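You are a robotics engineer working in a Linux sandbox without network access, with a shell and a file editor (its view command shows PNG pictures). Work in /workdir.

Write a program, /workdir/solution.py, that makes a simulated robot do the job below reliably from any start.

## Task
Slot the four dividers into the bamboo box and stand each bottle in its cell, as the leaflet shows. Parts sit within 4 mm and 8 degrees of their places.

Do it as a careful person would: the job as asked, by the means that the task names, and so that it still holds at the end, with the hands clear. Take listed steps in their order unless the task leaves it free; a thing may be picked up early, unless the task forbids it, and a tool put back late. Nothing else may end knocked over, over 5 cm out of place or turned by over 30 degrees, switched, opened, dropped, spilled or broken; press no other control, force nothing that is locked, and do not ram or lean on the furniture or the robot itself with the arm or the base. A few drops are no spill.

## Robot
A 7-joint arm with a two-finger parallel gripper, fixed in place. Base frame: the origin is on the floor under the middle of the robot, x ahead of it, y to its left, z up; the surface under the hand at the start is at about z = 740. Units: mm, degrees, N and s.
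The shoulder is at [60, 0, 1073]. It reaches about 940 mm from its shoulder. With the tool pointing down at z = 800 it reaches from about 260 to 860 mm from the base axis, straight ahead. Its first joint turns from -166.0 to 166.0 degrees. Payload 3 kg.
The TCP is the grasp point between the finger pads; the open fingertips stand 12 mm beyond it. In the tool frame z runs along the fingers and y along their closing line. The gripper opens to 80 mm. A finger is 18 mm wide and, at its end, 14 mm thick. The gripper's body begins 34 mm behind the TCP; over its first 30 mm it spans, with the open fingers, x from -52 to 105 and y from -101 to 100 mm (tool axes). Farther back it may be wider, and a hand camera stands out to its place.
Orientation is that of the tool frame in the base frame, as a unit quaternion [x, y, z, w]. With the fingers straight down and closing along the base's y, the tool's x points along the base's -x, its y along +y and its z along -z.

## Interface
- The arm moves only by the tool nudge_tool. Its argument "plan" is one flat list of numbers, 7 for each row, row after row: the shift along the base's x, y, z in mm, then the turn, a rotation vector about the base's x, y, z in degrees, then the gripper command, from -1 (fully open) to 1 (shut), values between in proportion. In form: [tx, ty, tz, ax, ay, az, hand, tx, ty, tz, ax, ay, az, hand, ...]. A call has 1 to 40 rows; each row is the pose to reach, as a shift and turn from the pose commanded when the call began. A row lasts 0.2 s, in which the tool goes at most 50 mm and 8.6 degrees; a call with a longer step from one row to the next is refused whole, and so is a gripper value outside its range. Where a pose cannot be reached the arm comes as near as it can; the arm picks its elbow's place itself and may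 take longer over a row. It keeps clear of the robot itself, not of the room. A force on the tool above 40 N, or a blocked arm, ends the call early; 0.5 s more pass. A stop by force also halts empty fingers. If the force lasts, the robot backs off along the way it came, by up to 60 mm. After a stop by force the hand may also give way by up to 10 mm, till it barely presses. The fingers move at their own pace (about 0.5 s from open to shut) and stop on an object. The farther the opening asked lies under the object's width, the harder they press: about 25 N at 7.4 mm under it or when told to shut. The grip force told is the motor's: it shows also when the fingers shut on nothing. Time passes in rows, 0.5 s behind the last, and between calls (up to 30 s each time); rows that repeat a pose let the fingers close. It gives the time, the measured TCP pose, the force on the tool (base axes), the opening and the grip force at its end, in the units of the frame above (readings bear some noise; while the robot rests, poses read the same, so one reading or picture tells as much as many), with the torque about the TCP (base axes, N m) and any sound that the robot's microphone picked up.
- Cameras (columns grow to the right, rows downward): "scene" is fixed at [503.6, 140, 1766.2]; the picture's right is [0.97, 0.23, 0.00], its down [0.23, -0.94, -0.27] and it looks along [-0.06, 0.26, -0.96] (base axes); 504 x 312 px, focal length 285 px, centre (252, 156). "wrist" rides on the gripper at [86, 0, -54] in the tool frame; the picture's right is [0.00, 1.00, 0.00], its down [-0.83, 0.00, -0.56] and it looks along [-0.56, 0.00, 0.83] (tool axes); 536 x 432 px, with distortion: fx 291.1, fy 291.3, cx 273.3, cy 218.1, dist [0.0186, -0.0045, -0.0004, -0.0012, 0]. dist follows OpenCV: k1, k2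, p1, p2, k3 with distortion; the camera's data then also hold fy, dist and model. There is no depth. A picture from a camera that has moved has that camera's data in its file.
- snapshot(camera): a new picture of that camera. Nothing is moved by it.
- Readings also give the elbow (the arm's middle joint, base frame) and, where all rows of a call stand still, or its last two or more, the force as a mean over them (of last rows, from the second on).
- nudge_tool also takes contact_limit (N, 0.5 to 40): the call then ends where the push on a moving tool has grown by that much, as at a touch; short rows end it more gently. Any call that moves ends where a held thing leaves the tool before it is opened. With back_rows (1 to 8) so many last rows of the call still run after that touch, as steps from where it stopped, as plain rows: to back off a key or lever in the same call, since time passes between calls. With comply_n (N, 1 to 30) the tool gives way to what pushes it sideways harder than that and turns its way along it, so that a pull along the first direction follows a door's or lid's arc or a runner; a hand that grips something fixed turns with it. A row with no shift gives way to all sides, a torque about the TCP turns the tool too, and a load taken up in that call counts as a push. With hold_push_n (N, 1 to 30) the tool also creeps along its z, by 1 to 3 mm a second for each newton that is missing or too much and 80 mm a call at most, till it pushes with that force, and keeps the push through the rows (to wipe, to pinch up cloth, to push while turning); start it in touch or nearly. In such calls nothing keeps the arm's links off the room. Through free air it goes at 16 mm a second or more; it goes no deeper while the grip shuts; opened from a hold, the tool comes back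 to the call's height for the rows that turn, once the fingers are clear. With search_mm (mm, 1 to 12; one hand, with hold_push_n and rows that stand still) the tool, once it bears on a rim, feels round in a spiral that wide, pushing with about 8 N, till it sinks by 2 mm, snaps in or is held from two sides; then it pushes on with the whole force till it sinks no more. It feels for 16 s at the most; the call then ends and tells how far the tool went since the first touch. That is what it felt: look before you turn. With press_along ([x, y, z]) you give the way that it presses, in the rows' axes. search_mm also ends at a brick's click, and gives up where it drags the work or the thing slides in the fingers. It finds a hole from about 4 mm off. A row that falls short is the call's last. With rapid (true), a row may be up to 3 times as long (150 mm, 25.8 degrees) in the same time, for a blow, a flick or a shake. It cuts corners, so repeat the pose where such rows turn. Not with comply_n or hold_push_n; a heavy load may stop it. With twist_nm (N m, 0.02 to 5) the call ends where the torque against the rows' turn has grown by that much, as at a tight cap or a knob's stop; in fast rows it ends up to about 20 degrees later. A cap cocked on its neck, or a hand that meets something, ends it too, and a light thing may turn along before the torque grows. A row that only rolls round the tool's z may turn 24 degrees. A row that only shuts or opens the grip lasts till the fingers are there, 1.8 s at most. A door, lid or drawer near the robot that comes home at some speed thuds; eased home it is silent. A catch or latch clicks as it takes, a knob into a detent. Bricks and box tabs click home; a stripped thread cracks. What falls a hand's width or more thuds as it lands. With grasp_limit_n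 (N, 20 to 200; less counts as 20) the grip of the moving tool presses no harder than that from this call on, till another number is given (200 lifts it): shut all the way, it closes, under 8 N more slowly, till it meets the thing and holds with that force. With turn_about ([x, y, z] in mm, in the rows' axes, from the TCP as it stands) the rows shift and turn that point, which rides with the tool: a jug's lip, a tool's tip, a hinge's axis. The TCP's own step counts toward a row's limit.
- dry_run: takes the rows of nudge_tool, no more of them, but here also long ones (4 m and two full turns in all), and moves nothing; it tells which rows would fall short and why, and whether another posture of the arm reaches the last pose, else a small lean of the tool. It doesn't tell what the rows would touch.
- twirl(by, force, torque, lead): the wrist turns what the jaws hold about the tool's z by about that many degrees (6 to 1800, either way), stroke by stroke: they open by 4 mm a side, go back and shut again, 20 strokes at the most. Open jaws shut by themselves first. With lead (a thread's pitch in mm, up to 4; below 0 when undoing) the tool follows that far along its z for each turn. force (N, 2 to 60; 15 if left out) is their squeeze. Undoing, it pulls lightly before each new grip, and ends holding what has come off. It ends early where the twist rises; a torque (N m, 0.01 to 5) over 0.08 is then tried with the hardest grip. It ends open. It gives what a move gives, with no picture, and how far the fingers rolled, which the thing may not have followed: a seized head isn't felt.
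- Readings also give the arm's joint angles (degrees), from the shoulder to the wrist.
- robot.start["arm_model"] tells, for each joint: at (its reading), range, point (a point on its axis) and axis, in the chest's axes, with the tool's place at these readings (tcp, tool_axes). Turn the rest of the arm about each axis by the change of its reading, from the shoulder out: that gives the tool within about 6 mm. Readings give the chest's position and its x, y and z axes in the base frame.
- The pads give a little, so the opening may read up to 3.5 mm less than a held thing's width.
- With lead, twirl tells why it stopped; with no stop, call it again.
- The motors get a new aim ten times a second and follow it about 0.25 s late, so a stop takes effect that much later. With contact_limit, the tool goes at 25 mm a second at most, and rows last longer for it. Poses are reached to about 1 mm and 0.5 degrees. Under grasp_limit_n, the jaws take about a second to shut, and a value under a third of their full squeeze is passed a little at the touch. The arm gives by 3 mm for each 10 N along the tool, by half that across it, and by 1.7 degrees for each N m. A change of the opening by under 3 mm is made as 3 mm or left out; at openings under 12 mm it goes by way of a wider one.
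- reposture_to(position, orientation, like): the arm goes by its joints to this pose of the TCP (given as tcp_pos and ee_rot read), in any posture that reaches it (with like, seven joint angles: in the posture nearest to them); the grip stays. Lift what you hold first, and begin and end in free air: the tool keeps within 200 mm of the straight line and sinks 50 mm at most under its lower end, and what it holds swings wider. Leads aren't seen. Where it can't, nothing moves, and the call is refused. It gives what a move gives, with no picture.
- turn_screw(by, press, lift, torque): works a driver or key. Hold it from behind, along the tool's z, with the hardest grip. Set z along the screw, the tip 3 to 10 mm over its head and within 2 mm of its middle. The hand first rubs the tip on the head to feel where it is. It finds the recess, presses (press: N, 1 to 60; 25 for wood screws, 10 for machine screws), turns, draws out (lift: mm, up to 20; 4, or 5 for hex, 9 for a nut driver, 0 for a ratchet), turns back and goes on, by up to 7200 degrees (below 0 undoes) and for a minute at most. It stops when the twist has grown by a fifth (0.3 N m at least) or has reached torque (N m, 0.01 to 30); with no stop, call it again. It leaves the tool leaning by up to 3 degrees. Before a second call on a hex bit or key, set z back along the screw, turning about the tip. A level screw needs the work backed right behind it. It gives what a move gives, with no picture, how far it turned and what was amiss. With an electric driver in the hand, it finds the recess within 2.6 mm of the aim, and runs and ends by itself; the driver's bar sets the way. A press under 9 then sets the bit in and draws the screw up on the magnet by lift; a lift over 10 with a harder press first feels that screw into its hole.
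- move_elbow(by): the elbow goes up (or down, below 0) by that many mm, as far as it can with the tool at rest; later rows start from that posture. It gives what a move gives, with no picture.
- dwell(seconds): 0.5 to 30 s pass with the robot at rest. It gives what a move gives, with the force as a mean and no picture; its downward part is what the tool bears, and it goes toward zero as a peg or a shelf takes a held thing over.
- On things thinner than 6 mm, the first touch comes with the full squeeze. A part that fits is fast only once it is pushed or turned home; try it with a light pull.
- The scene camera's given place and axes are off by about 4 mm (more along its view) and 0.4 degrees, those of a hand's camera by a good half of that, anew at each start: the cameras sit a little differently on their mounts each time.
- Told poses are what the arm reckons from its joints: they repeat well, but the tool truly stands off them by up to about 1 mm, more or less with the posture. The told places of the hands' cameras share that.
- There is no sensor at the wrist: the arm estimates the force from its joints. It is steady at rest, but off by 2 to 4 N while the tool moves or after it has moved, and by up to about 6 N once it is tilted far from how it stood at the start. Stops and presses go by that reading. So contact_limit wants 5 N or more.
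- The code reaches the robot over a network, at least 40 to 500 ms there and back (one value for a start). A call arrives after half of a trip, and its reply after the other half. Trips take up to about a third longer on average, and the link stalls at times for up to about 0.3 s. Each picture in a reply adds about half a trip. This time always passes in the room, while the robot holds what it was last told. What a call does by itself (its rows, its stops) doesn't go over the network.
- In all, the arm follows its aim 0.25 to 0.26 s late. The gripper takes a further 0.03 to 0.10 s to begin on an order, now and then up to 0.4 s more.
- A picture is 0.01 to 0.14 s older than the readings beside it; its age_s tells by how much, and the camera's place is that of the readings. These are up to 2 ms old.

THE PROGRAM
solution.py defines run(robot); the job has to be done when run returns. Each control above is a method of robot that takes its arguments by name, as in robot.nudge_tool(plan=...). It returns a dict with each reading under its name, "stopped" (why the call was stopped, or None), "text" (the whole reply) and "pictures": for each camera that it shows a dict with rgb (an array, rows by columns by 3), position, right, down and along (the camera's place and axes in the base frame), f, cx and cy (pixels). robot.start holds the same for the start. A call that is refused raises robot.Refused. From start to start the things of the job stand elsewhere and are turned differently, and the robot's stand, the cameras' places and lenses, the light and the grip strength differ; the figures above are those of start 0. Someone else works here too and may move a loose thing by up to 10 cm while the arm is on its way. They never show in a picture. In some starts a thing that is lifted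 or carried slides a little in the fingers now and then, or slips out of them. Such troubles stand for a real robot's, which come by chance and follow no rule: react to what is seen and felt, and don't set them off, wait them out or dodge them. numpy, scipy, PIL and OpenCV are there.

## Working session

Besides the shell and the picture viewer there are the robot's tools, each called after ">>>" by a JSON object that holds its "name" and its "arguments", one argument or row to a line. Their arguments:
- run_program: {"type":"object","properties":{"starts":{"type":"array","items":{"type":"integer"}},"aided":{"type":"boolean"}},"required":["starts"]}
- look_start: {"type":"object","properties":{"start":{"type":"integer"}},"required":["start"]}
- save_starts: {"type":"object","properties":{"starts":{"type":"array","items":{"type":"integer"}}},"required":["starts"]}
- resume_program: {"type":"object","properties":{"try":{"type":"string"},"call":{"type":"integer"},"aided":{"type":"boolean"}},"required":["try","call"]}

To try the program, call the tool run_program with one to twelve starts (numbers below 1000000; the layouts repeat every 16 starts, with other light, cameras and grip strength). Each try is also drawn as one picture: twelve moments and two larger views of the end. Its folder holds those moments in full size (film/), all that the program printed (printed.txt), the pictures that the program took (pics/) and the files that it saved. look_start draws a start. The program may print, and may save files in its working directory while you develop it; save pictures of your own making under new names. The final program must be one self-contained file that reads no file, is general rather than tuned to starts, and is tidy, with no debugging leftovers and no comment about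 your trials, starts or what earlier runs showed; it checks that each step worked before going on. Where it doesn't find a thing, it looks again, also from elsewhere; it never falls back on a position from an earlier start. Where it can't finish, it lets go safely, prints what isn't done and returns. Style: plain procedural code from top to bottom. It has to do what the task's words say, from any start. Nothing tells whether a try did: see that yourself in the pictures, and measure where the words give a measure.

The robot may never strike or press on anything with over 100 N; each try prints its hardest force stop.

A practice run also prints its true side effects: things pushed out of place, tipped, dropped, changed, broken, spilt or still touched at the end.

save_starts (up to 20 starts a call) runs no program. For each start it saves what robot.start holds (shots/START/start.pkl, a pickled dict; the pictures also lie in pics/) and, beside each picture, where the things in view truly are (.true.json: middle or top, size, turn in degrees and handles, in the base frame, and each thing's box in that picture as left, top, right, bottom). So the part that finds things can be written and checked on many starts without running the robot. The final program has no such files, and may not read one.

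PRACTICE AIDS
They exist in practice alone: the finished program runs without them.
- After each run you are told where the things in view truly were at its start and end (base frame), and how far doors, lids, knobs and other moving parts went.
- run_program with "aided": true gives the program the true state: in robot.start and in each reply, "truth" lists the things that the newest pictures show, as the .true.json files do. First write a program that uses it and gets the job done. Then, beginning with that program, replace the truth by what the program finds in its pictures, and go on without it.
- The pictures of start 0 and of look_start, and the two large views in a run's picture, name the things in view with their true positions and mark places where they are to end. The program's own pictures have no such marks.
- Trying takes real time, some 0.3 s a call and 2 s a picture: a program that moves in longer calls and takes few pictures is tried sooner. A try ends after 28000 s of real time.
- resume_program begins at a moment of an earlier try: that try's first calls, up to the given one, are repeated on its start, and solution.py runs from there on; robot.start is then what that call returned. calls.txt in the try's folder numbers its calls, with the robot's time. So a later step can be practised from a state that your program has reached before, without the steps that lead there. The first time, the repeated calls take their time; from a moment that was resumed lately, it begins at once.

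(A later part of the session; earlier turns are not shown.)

View /workdir/dev/mS.png

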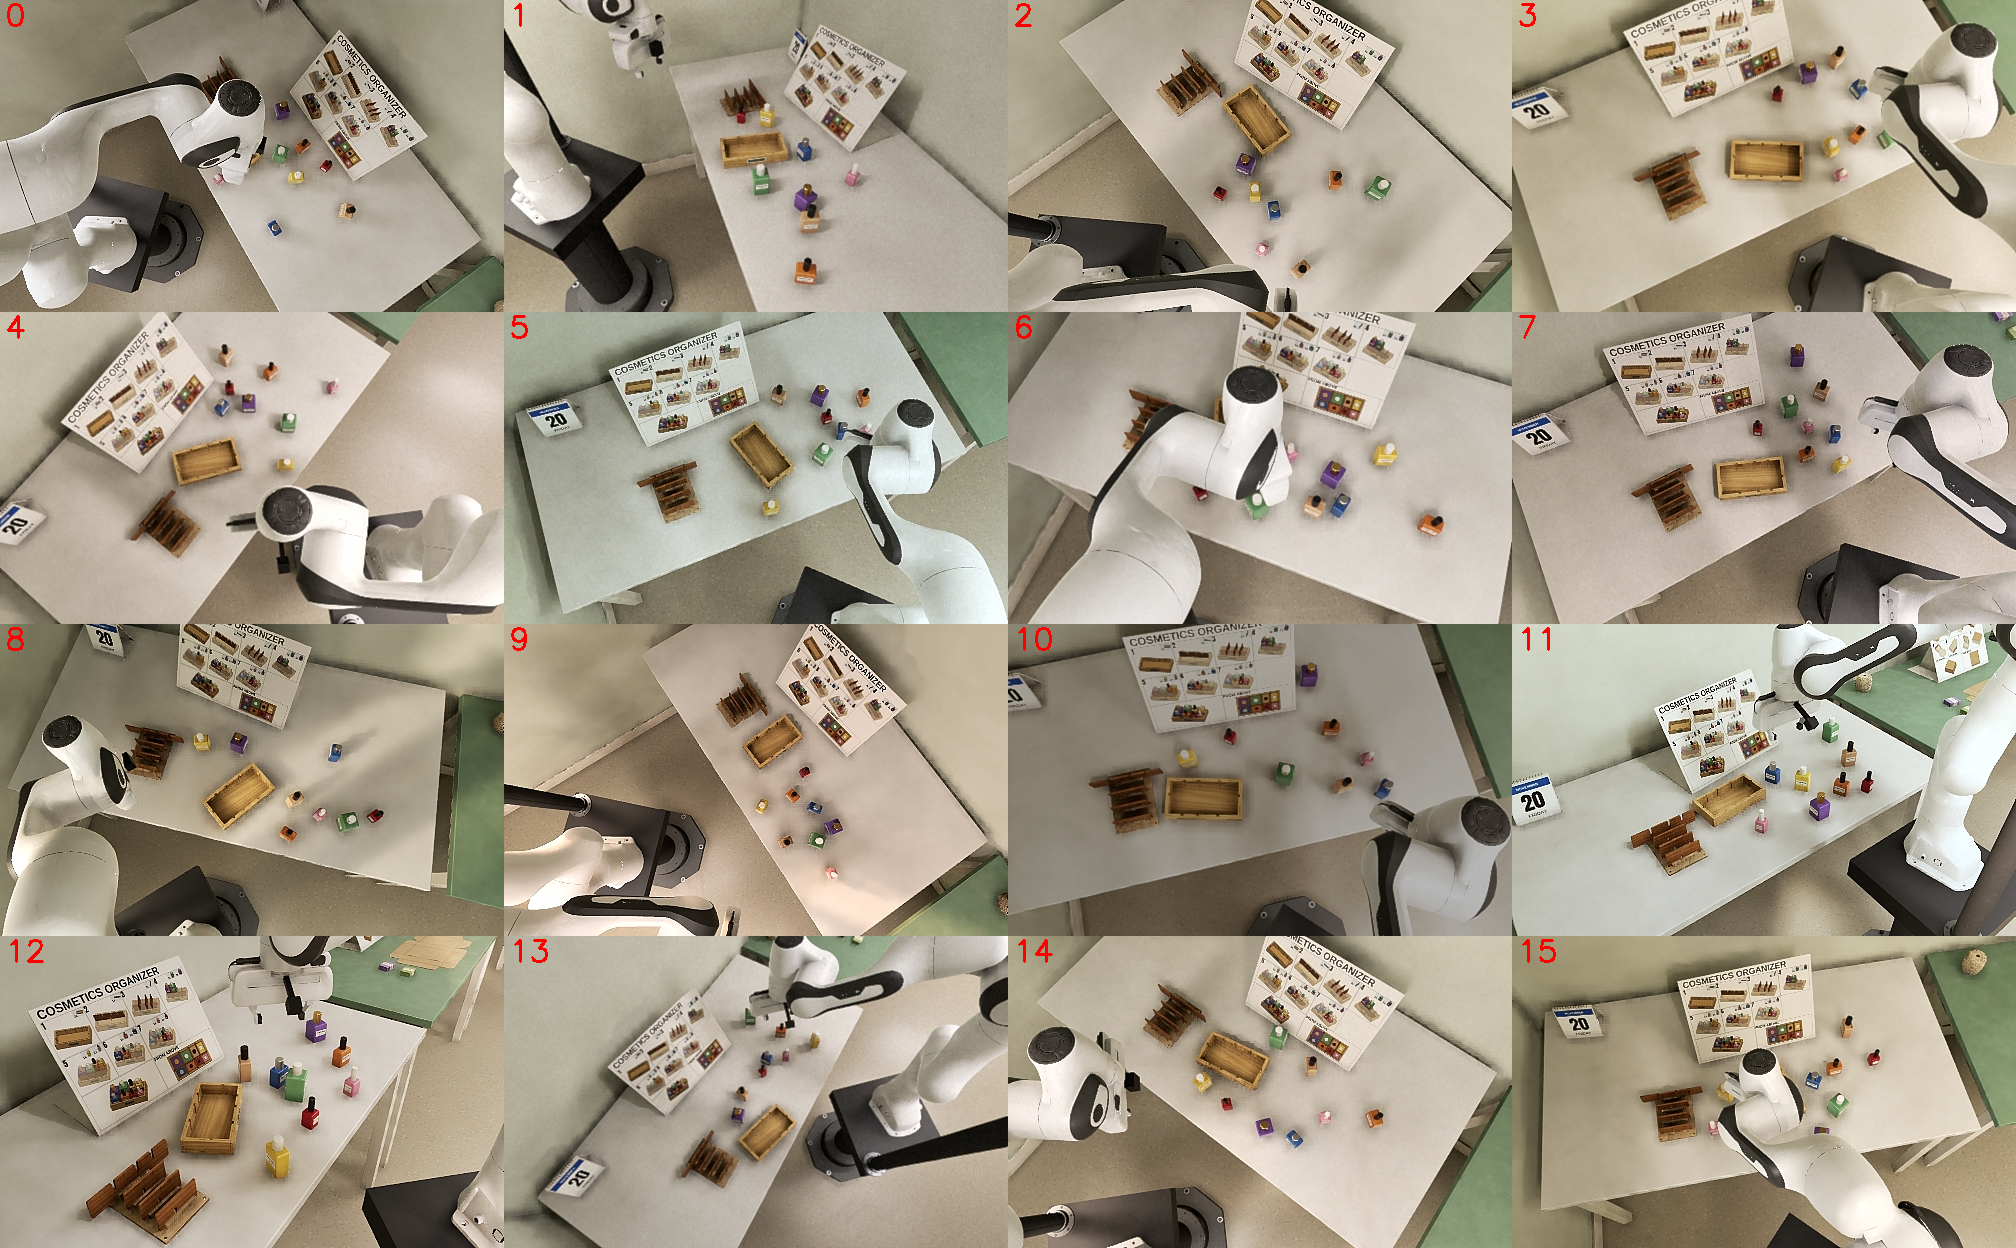

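```bash
cd /workdir; cat > dev/base.py <<'E'
import numpy as np, cv2, pickle
from scipy.spatial.transform import Rotation as Rot
CAM_T = np.array([86.,0,-54]); 
CAM_R = np.array([[0,1,0],[-0.8272,0,-0.5619],[-0.5619,0,0.8272]]).T
class St: pass
S = St()
def pose():
    return np.array(S.last['tcp_pos'],float), Rot.from_quat(S.last['ee_rot'])
def down(yaw):
    return Rot.from_euler('z',yaw,degrees=True)*Rot.from_quat([0,1,0,0])
def move(p,R=None,grip=None,step=45,astep=8,hold=1,**kw):
    p0,R0=pose()
    if R is None: R=R0
    if grip is not None: S.grip=grip
    d=np.array(p,float)-p0; rv=(R*R0.inv()).as_rotvec(degrees=True)
    n=int(max(1,np.ceil(np.linalg.norm(d)/step),np.ceil(np.linalg.norm(rv)/astep)))
    rows=[[*(d*k/n),*(rv*k/n),S.grip] for k in range(1,n+1)]
    rows+= [rows[-1]]*hold
    S.last=S.robot.nudge_tool(plan=[float(v) for r in rows for v in r],**kw)
    return S.last
def look_pose(target,dist,az,el):
    a=np.radians(az); e=np.radians(el)
    along=np.array([np.cos(a)*np.cos(e),np.sin(a)*np.cos(e),-np.sin(e)])
    right=np.array([-np.sin(a),np.cos(a),0]); dn=np.cross(along,right)
    Rt=Rot.from_matrix(np.array([right,dn,along]).T@CAM_R.T)
    c=np.array(target)-dist*along
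    return c-Rt.apply(CAM_T),Rt
LOG=[]
def snap(tag,cam='wrist'):
    r=S.robot.snapshot(camera=cam)
    LOG.append((tag,r))
    return r
E
cat dev/base.py > solution.py; cat >> solution.py <<'E'
def run(robot):
    S.robot=robot; S.last=robot.start; S.grip=-1
    print(robot.start['truth'])
    L=np.array([623,647,873.])
    u=np.array([np.cos(np.radians(-50)),np.sin(np.radians(-50)),0])
    n=np.array([np.cos(np.radians(40)),np.sin(np.radians(40)),0])
    L=L-25*n
    up=np.array([0,0,1.])*0.89+n*0.45
    r=move([400,400,1060],down(40)); print(r['text']); print(r.keys(), r['pictures'].keys())
    for tag,t,d in [('all',L,330),('tl',L-105*u+60*up,200),('tr',L+105*u+60*up,200),('ml',L-105*u-10*up,200),('mr',L+105*u-10*up,200),('br',L+80*u-90*up,200),('bl',L-80*u-90*up,200)]:
        p,R=look_pose(t,d,40,40 if tag[0]!='b' else 55)
        r=move(p,R); print(tag,p,r['tcp_pos'],r['stopped'],r['joint angles'],r['time'])
        snap(tag)
    B=np.array([418,485,760.])
    move([400,400,1000],down(40))
    for az,el,d in [(-15,56,230),(75,56,230),(75,80,230),(30,56,200)]:
        p,R=look_pose(B,d,az,el)
        r=move(p,R); print('box',p,r['tcp_pos'],r['stopped'],r['joint angles'],r['time'])
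        snap('box')
    B=np.array([212,622,770.])
    for az,el,d in [(45,56,220),(45,80,230),(90,56,220),(135,56,220)]:
        p,R=look_pose(B,d,az,el)
        r=move(p,R); print('rack',p,r['tcp_pos'],r['stopped'],r['joint angles'],r['time'])
        snap('rack')
    move([300,400,1000],down(60))
    for B in [(520,290,790),(400,200,790)]:
        p,R=look_pose(B,250,20,56)
        r=move(p,R); snap('bot')
    pickle.dump(LOG,open('log.pkl','wb'))
E
```

```text
(no output)
```

>>> {"name": "run_program", "arguments": {
  "starts": [12],
  "aided": true
}}

```text
start 12: the program ran to its end; ended at 59 s after 37 calls; force stops 0; side effects: none; picture: runs/003_start12/film.png
truly, at the start (base frame, mm): bamboo box middle [418.0, 485.0, 759.0], turned -15.0 degrees; long divider middle [255.0, 665.0, 771.0], turned -45.0 degrees; short divider middle [226.0, 636.0, 771.0], turned -45.0 degrees; short divider middle [198.0, 608.0, 771.0], turned -45.0 degrees; short divider middle [170.0, 580.0, 771.0], turned -45.0 degrees; perfume bottle middle [746.0, 139.0, 784.0], turned 109.0 degrees; cleanser bottle middle [476.0, 275.0, 789.0], turned 153.0 degrees; foundation bottle middle [582.0, 385.0, 788.0], turned 178.0 degrees; sunscreen bottle middle [243.0, 377.0, 785.0], turned 18.0 degrees; cologne bottle middle [537.0, 303.0, 779.0], turned 130.0 degrees; hair oil bottle middle [597.0, 112.0, 782.0], turned 125.0 degrees; nail polish bottle middle [365.0, 271.0, 780.0], turned 128.0 degrees; nail polish bottle middle [462.0, 134.0, 780.0], turned -147.0 degrees; leaflet middle [623.0, 647.0, 873.0], turned -50.0 degrees
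truly, at the end (base frame, mm): bamboo box middle [418.0, 485.0, 759.0], turned -15.0 degrees; long divider middle [255.0, 665.0, 771.0], turned -45.0 degrees; short divider middle [226.0, 636.0, 771.0], turned -45.0 degrees; short divider middle [198.0, 608.0, 771.0], turned -45.0 degrees; short divider middle [170.0, 580.0, 771.0], turned -45.0 degrees; perfume bottle middle [746.0, 139.0, 784.0], turned 109.0 degrees; cleanser bottle middle [476.0, 275.0, 789.0], turned 153.0 degrees; foundation bottle middle [582.0, 385.0, 788.0], turned 178.0 degrees; sunscreen bottle middle [243.0, 377.0, 785.0], turned 18.0 degrees; cologne bottle middle [537.0, 303.0, 779.0], turned 130.0 degrees; hair oil bottle middle [597.0, 112.0, 782.0], turned 125.0 degrees; nail polish bottle middle [365.0, 271.0, 780.0], turned 128.0 degrees; nail polish bottle middle [462.0, 134.0, 780.0], turned -147.0 degrees
tilt': 0, 'foot_top_z': [740.0, 1005.0]}]
time: 1.9
tcp_pos: [399.4, 400.4, 1060.3]
ee_rot: [-0.341, 0.94, 0.0, 0.002]
force: [1.5, 0.9, 0.3]
ft_torque: [0.1, -0.07, -0.13]
width: 80.0
gripper_force: 0.1
joint angles: [45.7, -3.3, 4.0, 124.2, 0.1, 58.9, 9.8]
elbow: [101.0, 50.0, 1392.9]
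joints allow a turn about the tool's z of: [110.0, -210.0]
chest position: [0.0, 0.2, 1073.0]
chest axes: [[1.0, 0.0, 0.0], [0.0, 1.0, 0.0], [0.0, 0.0, 1.0]]
dict_keys(['stopped', 'text', 'time', 'tcp_pos', 'ee_rot', 'force', 'ft_torque', 'width', 'gripper_force', 'joint angles', 'elbow', "joints allow a turn about the tool's z of", 'chest position', 'chest axes', 'truth', 'pictures']) dict_keys([])
all [ 484.8557258   531.08319047 1056.59756403] [484.8, 531.5, 1056.1] None [47.2, 16.2, 5.2, 103.9, -6.5, 44.7, 15.8] 3.9
tl [ 514.33335829  692.8856264  1026.43517477] [514.7, 691.9, 1026.4] None [54.8, 50.7, 5.3, 52.4, -9.9, 62.2, 21.0] 6.7
tr [ 649.31875633  532.01629335 1026.43517477] [649.6, 532.2, 1026.5] None [37.9, 39.9, 6.1, 71.4, -5.5, 53.2, 4.7] 9.7
ml [490.20295833 672.6378167  964.13517477] [489.5, 672.7, 964.2] None [56.0, 44.3, 3.2, 72.8, -9.6, 48.1, 23.9] 12.5
mr [625.18835637 511.76848364 964.13517477] [626.1, 511.9, 964.0] None [38.6, 36.7, 4.5, 86.0, -5.1, 41.8, 4.9] 15.4
br [602.82990203 525.64269509 903.95540095] [602.1, 524.9, 904.5] None [40.4, 47.5, 5.2, 72.0, -4.2, 59.8, 5.9] 17.6
bl [499.98388448 648.20980599 903.95540095] [501.4, 648.6, 904.0] None [52.4, 56.0, 6.2, 56.9, -5.9, 66.6, 18.3] 20.9
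box [376.66657693 496.07525733 896.39755109] [376.7, 495.7, 895.7] None [54.0, 20.4, 3.5, 119.0, -2.1, 40.5, 74.2] 27.4
box [406.92474267 443.66657693 896.39755109] [406.8, 444.0, 896.8] None [35.7, 17.8, 16.4, 123.9, -8.1, 39.8, -17.7] 31.7
box [422.24098143 500.82755817 902.01023769] [422.2, 500.5, 902.2] None [45.5, 37.5, 13.7, 87.9, -15.3, 79.6, -10.6] 34.2
box [395.4697245  471.99213937 871.52642391] [395.6, 472.5, 872.2] None [45.0, 22.2, 9.6, 120.9, -6.2, 37.4, 28.9] 37.4
rack [185.69592521 595.69592521 898.10717536] [185.2, 595.7, 896.8] None [60.5, 24.4, 18.3, 114.1, -10.3, 43.1, 40.1] 40.4
rack [223.58657674 633.58657674 912.01023769] [224.6, 633.3, 912.4] None [57.9, 43.7, 20.0, 77.7, -2.1, 81.7, 30.4] 43.0
rack [212.         584.80042106 898.10717596] [211.8, 584.3, 898.3] None [50.5, 24.9, 26.0, 114.6, -15.4, 44.2, -4.5] 46.2
rack [238.30407479 595.69592521 898.10717536] [238.2, 596.7, 898.3] None [44.6, 28.8, 30.8, 110.3, -20.3, 46.1, -48.3] 49.2
```

```bash
cd /workdir; ls runs/003_start12 runs/003_start12/pics | head -70; head -c 3000 runs/003_start12/printed.txt
```

```text
runs/003_start12:
calls.txt
film
film.png
log.pkl
pics
printed.txt
solution.py

runs/003_start12/pics:
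000_scene.json
000_scene.png
000_wrist.json
000_wrist.png
003_wrist.json
003_wrist.png
006_wrist.json
006_wrist.png
008_wrist.json
008_wrist.png
011_wrist.json
011_wrist.png
013_wrist.json
013_wrist.png
016_wrist.json
016_wrist.png
018_wrist.json
018_wrist.png
022_wrist.json
022_wrist.png
025_wrist.json
025_wrist.png
027_wrist.json
027_wrist.png
030_wrist.json
030_wrist.png
032_wrist.json
032_wrist.png
035_wrist.json
035_wrist.png
037_wrist.json
037_wrist.png
040_wrist.json
040_wrist.png
044_wrist.json
044_wrist.png
046_wrist.json
046_wrist.png
[{'name': 'bamboo box', 'centre': [418.0, 485.0, 759.0], 'size': [211.0, 113.0, 38.0], 'yaw': -15.0, 'tilt': 0, 'foot_top_z': [740.0, 778.0]}, {'name': 'long divider', 'centre': [255.0, 665.0, 771.0], 'size': [198.0, 5.0, 46.0], 'yaw': -45.0, 'tilt': 0, 'foot_top_z': [748.0, 794.0]}, {'name': 'short divider', 'centre': [226.0, 636.0, 771.0], 'size': [100.0, 5.0, 46.0], 'yaw': -45.0, 'tilt': 0, 'foot_top_z': [748.0, 794.0]}, {'name': 'short divider', 'centre': [198.0, 608.0, 771.0], 'size': [100.0, 5.0, 46.0], 'yaw': -45.0, 'tilt': 0, 'foot_top_z': [748.0, 794.0]}, {'name': 'short divider', 'centre': [170.0, 580.0, 771.0], 'size': [100.0, 5.0, 46.0], 'yaw': -45.0, 'tilt': 0, 'foot_top_z': [748.0, 794.0]}, {'name': 'perfume bottle', 'centre': [746.0, 139.0, 784.0], 'size': [47.0, 47.0, 88.0], 'yaw': 109.0, 'tilt': 0, 'foot_top_z': [740.0, 828.0]}, {'name': 'cleanser bottle', 'centre': [476.0, 275.0, 789.0], 'size': [47.0, 47.0, 98.0], 'yaw': 153.0, 'tilt': 0, 'foot_top_z': [740.0, 838.0]}, {'name': 'foundation bottle', 'centre': [582.0, 385.0, 788.0], 'size': [47.0, 31.0, 96.0], 'yaw': 178.0, 'tilt': 0, 'foot_top_z': [740.0, 836.0]}, {'name': 'sunscreen bottle', 'centre': [243.0, 377.0, 785.0], 'size': [47.0, 31.0, 90.0], 'yaw': 18.0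, 'tilt': 0, 'foot_top_z': [740.0, 830.0]}, {'name': 'cologne bottle', 'centre': [537.0, 303.0, 779.0], 'size': [47.0, 31.0, 78.0], 'yaw': 130.0, 'tilt': 0, 'foot_top_z': [740.0, 818.0]}, {'name': 'hair oil bottle', 'centre': [597.0, 112.0, 782.0], 'size': [47.0, 31.0, 84.0], 'yaw': 125.0, 'tilt': 0, 'foot_top_z': [740.0, 824.0]}, {'name': 'nail polish bottle', 'centre': [365.0, 271.0, 780.0], 'size': [31.0, 31.0, 80.0], 'yaw': 128.0, 'tilt': 0, 'foot_top_z': [740.0, 820.0]}, {'name': 'nail polish bottle', 'centre': [462.0, 134.0, 780.0], 'size': [31.0, 31.0, 80.0], 'yaw': -147.0, 'tilt': 0, 'foot_top_z': [740.0, 820.0]}, {'name': 'leaflet', 'centre': [623.0, 647.0, 873.0], 'size': [420.0, 193.0, 265.0], 'yaw': -50.0, 'tilt': 0, 'foot_top_z': [740.0, 1005.0]}]
time: 1.9
tcp_pos: [399.4, 400.4, 1060.3]
ee_rot: [-0.341, 0.94, 0.0, 0.002]
force: [1.5, 0.9, 0.3]
ft_torque: [0.1, -0.07, -0.13]
width: 80.0
gripper_force: 0.1
joint angles: [45.7, -3.3, 4.0, 124.2, 0.1, 58.9, 9.8]
elbow: [101.0, 50.0, 1392.9]
joints allow a turn about the tool's z of: [110.0, -210.0]
chest position: [0.0, 0.2, 1073.0]
chest axes: [[1.0, 0.0, 0.0], [0.0, 1.0, 0.0], [0.0, 0.0, 1.0]]
dict_keys(['stopped', 'text', 'time', 'tcp_pos', 'ee_rot', 'force', 'ft_torque', 'width', 'gripper_force', 'joint angles', 'elbow', "joints allow a turn about the tool's z of", 'chest position', 'chest axes', 'truth', 'pictures']) dict_keys([])
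all [ 484.8557258   531.08319047 1056.59756403] [484.8, 531.5, 1056.1] None [47.2, 16.2, 5.2, 103.9, -6.5, 44.7, 15.8] 3.9
tl [ 514.33335829  692.8856264  1026.43517477] [514.7, 691.9, 1026.4] None [54.8, 50.7, 5.3, 52.4, -9.9, 62.2, 21.0] 6.7
tr [ 649.31875633  532.01629335 1026.43517477] [649.6, 532.2, 1026.5] None [37.9, 39.
```

View /workdir/runs/003_start12/film.png

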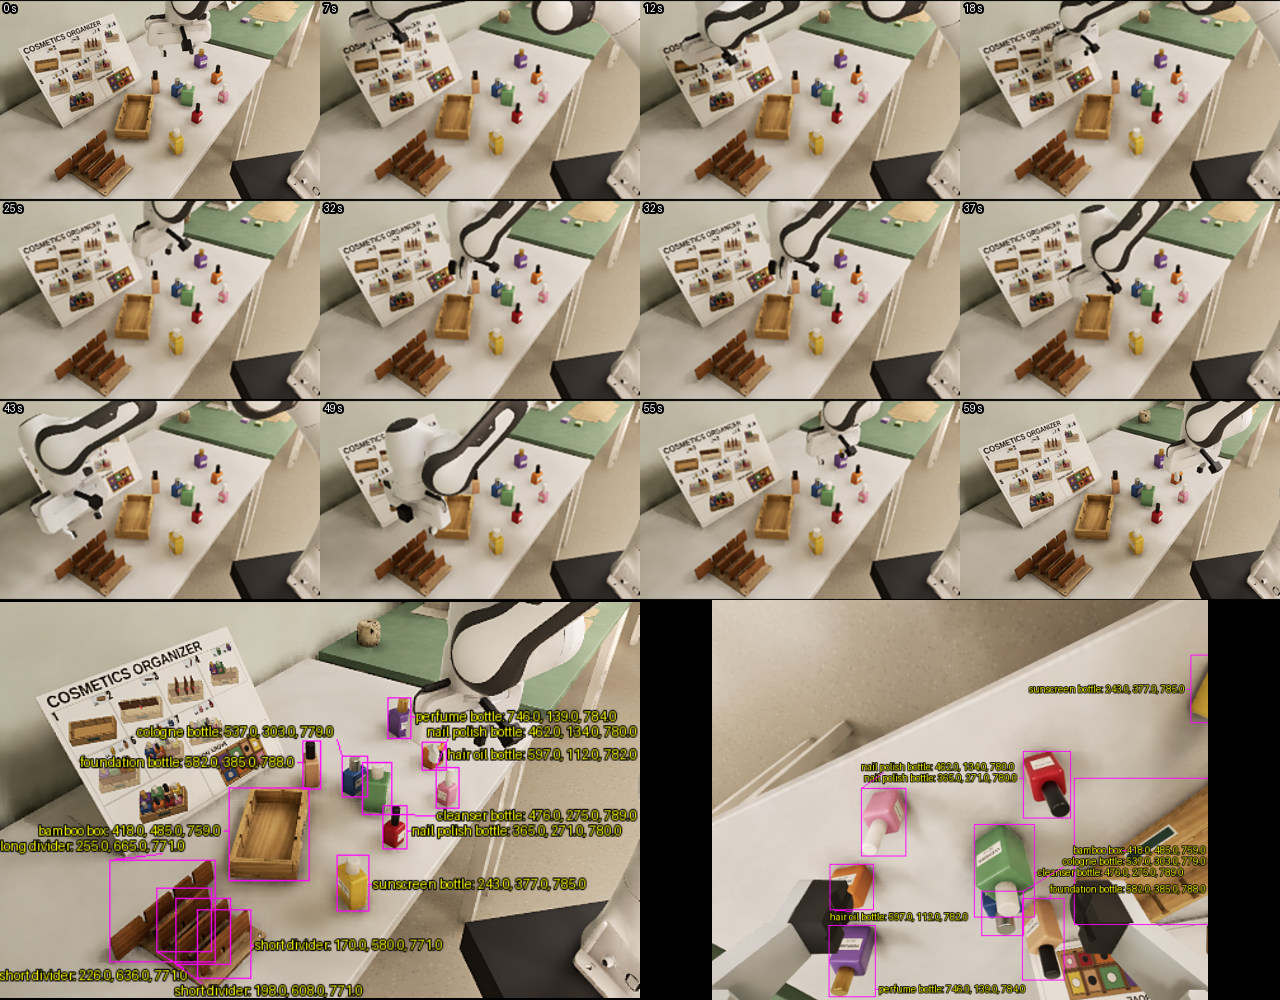

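```bash
cd /workdir; cat > dev/m2.py <<'E'
import sys,cv2,numpy as np
def mont(ims,cols,out,scale=1,rot=True):
    L=[cv2.resize(i[::-1,::-1] if rot else i,None,fx=scale,fy=scale,interpolation=cv2.INTER_CUBIC) for i in ims]
    while len(L)%cols: L.append(np.zeros_like(L[0]))
    cv2.imwrite(out,np.vstack([np.hstack(L[i:i+cols]) for i in range(0,len(L),cols)]))
if __name__=='__main__':
    d=sys.argv[1]; mont([cv2.imread(f'{d}/pics/{int(n):03d}_wrist.png') for n in sys.argv[5:]],int(sys.argv[2]),sys.argv[4],float(sys.argv[3]))
E
python3 dev/m2.py runs/003_start12 2 1.8 dev/a.png 6 8 11 13; python3 dev/m2.py runs/003_start12 2 1.8 dev/b.png 16 18
```

```text
(no output)
```

View /workdir/dev/a.png

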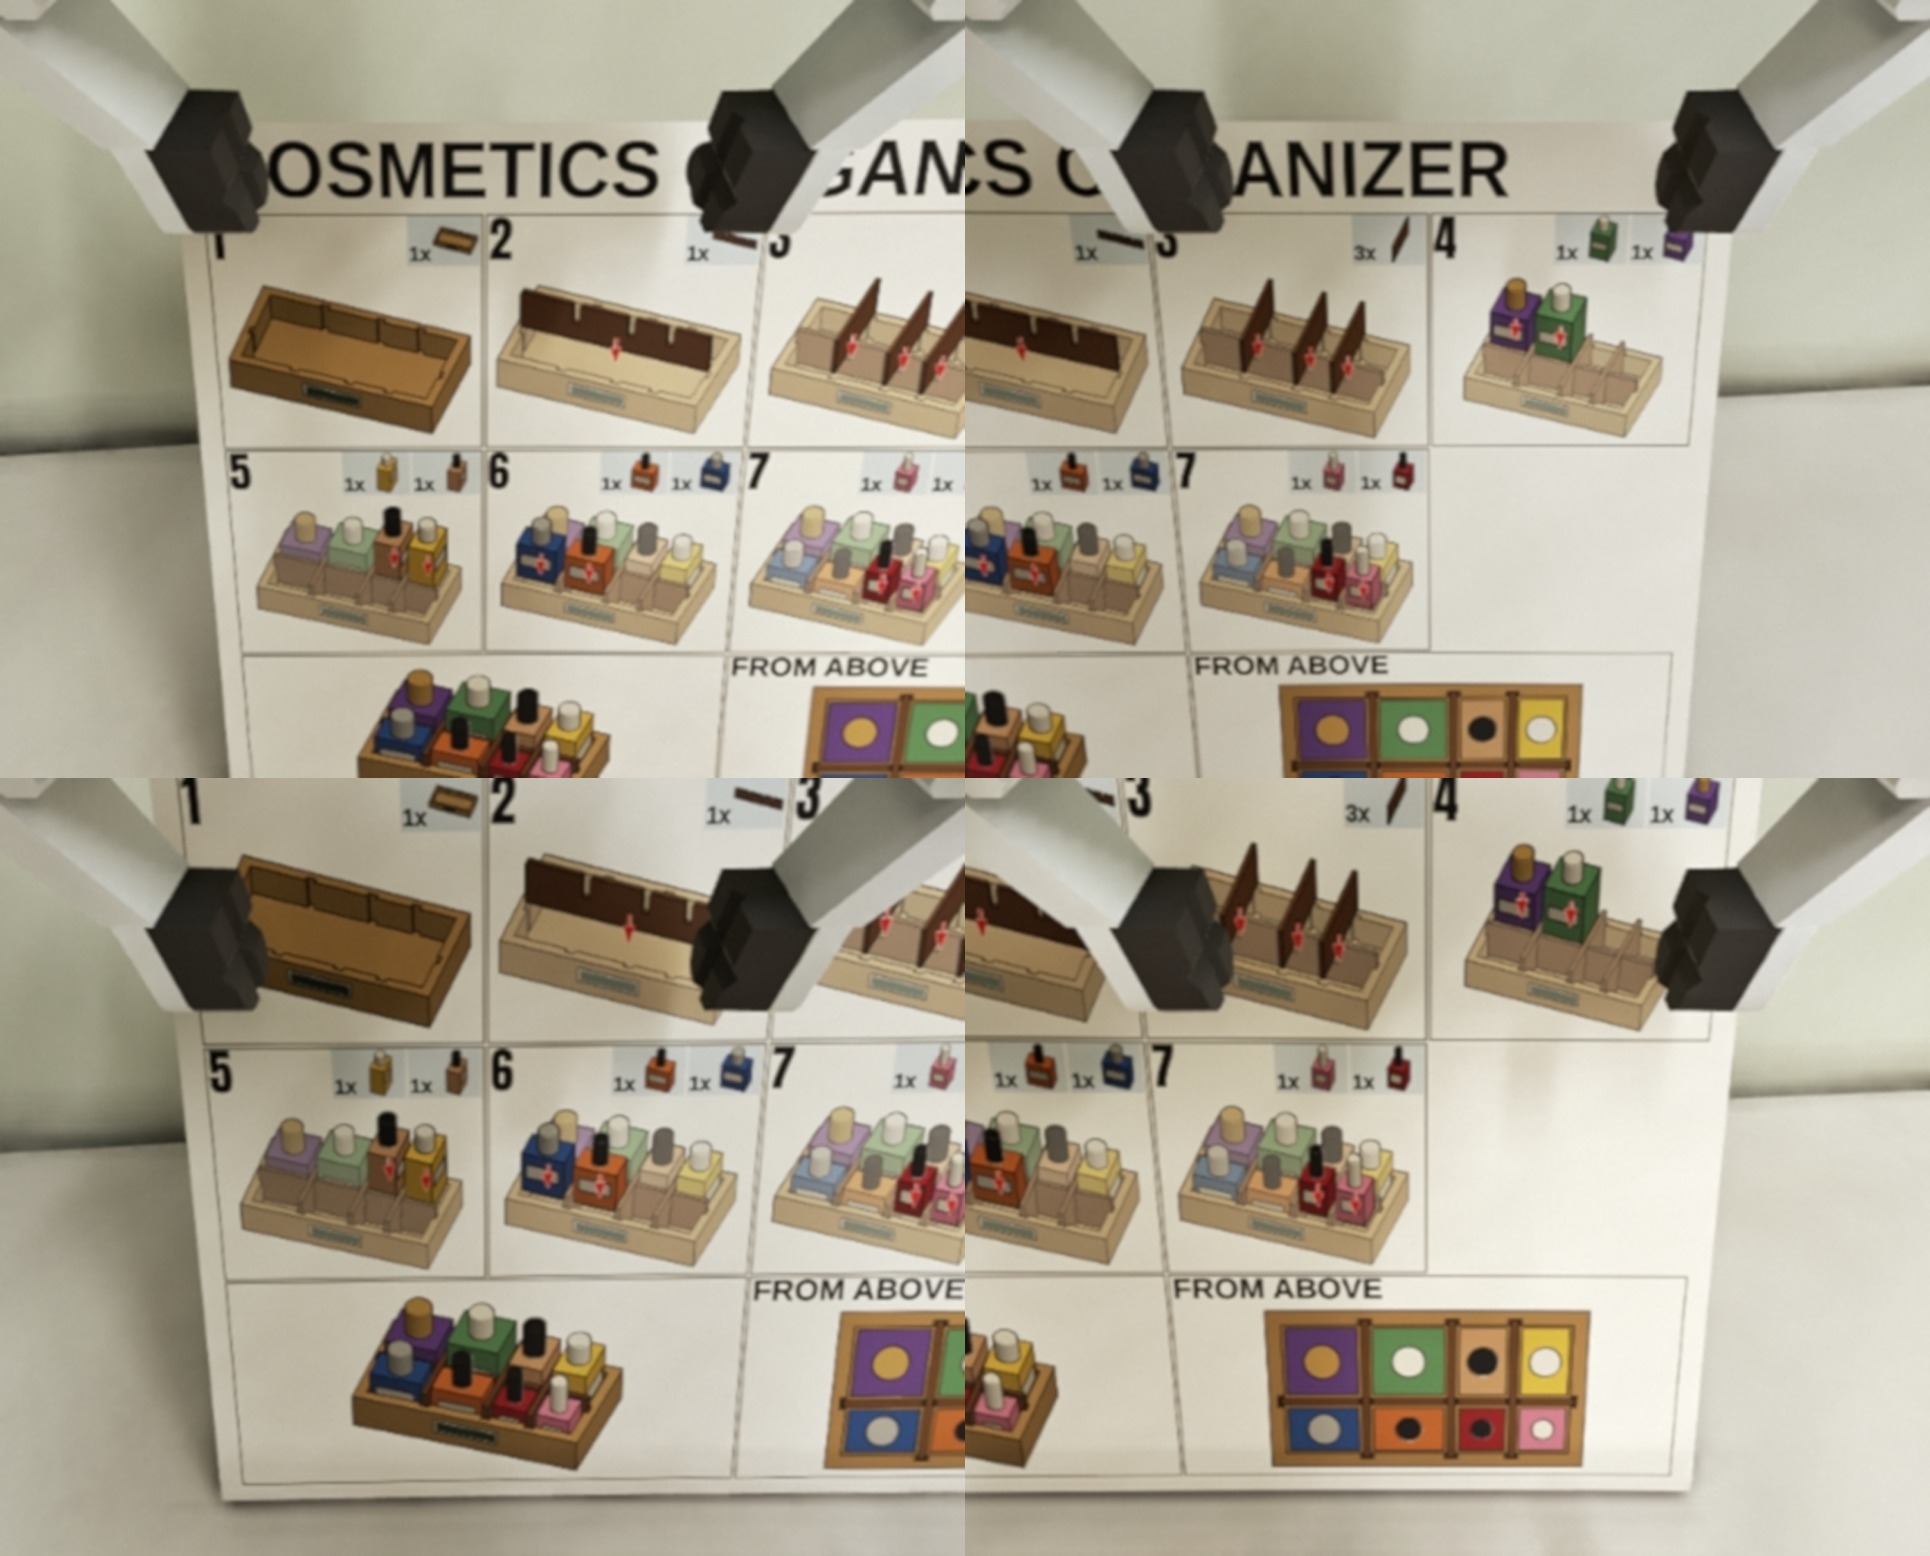

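View /workdir/dev/b.png

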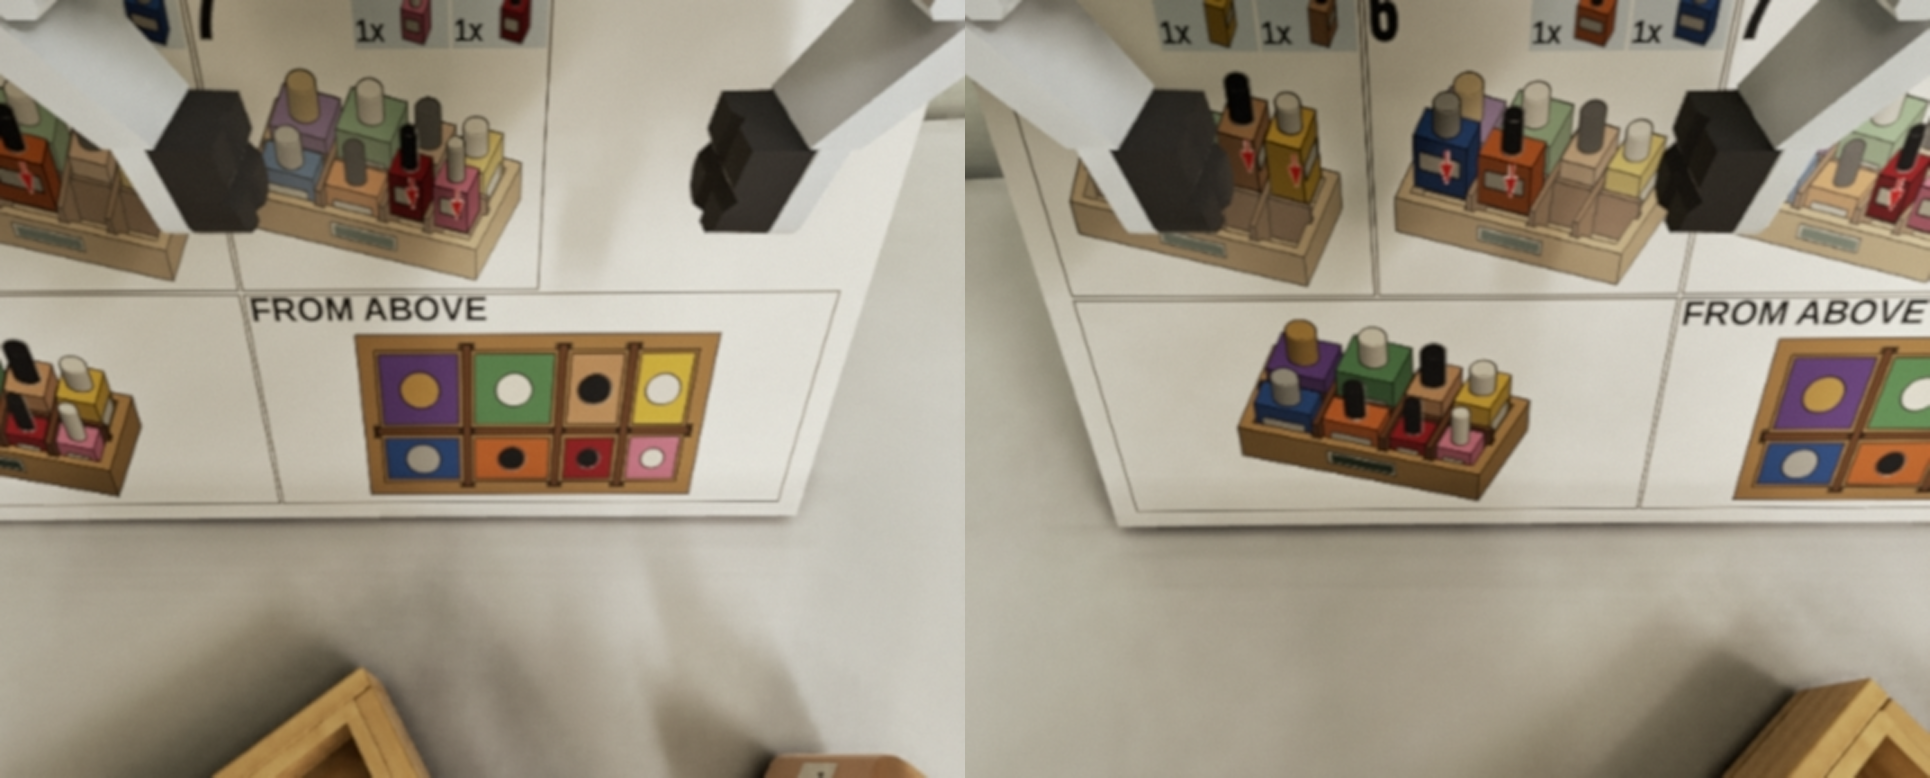

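```bash
cd /workdir; python3 dev/m2.py runs/003_start12 2 1.8 dev/a.png 22 25 27 30; python3 dev/m2.py runs/003_start12 2 1.8 dev/b.png 32 35 37 40;  python3 dev/m2.py runs/003_start12 2 1.8 dev/c.png 44 46
```

```text
(no output)
```

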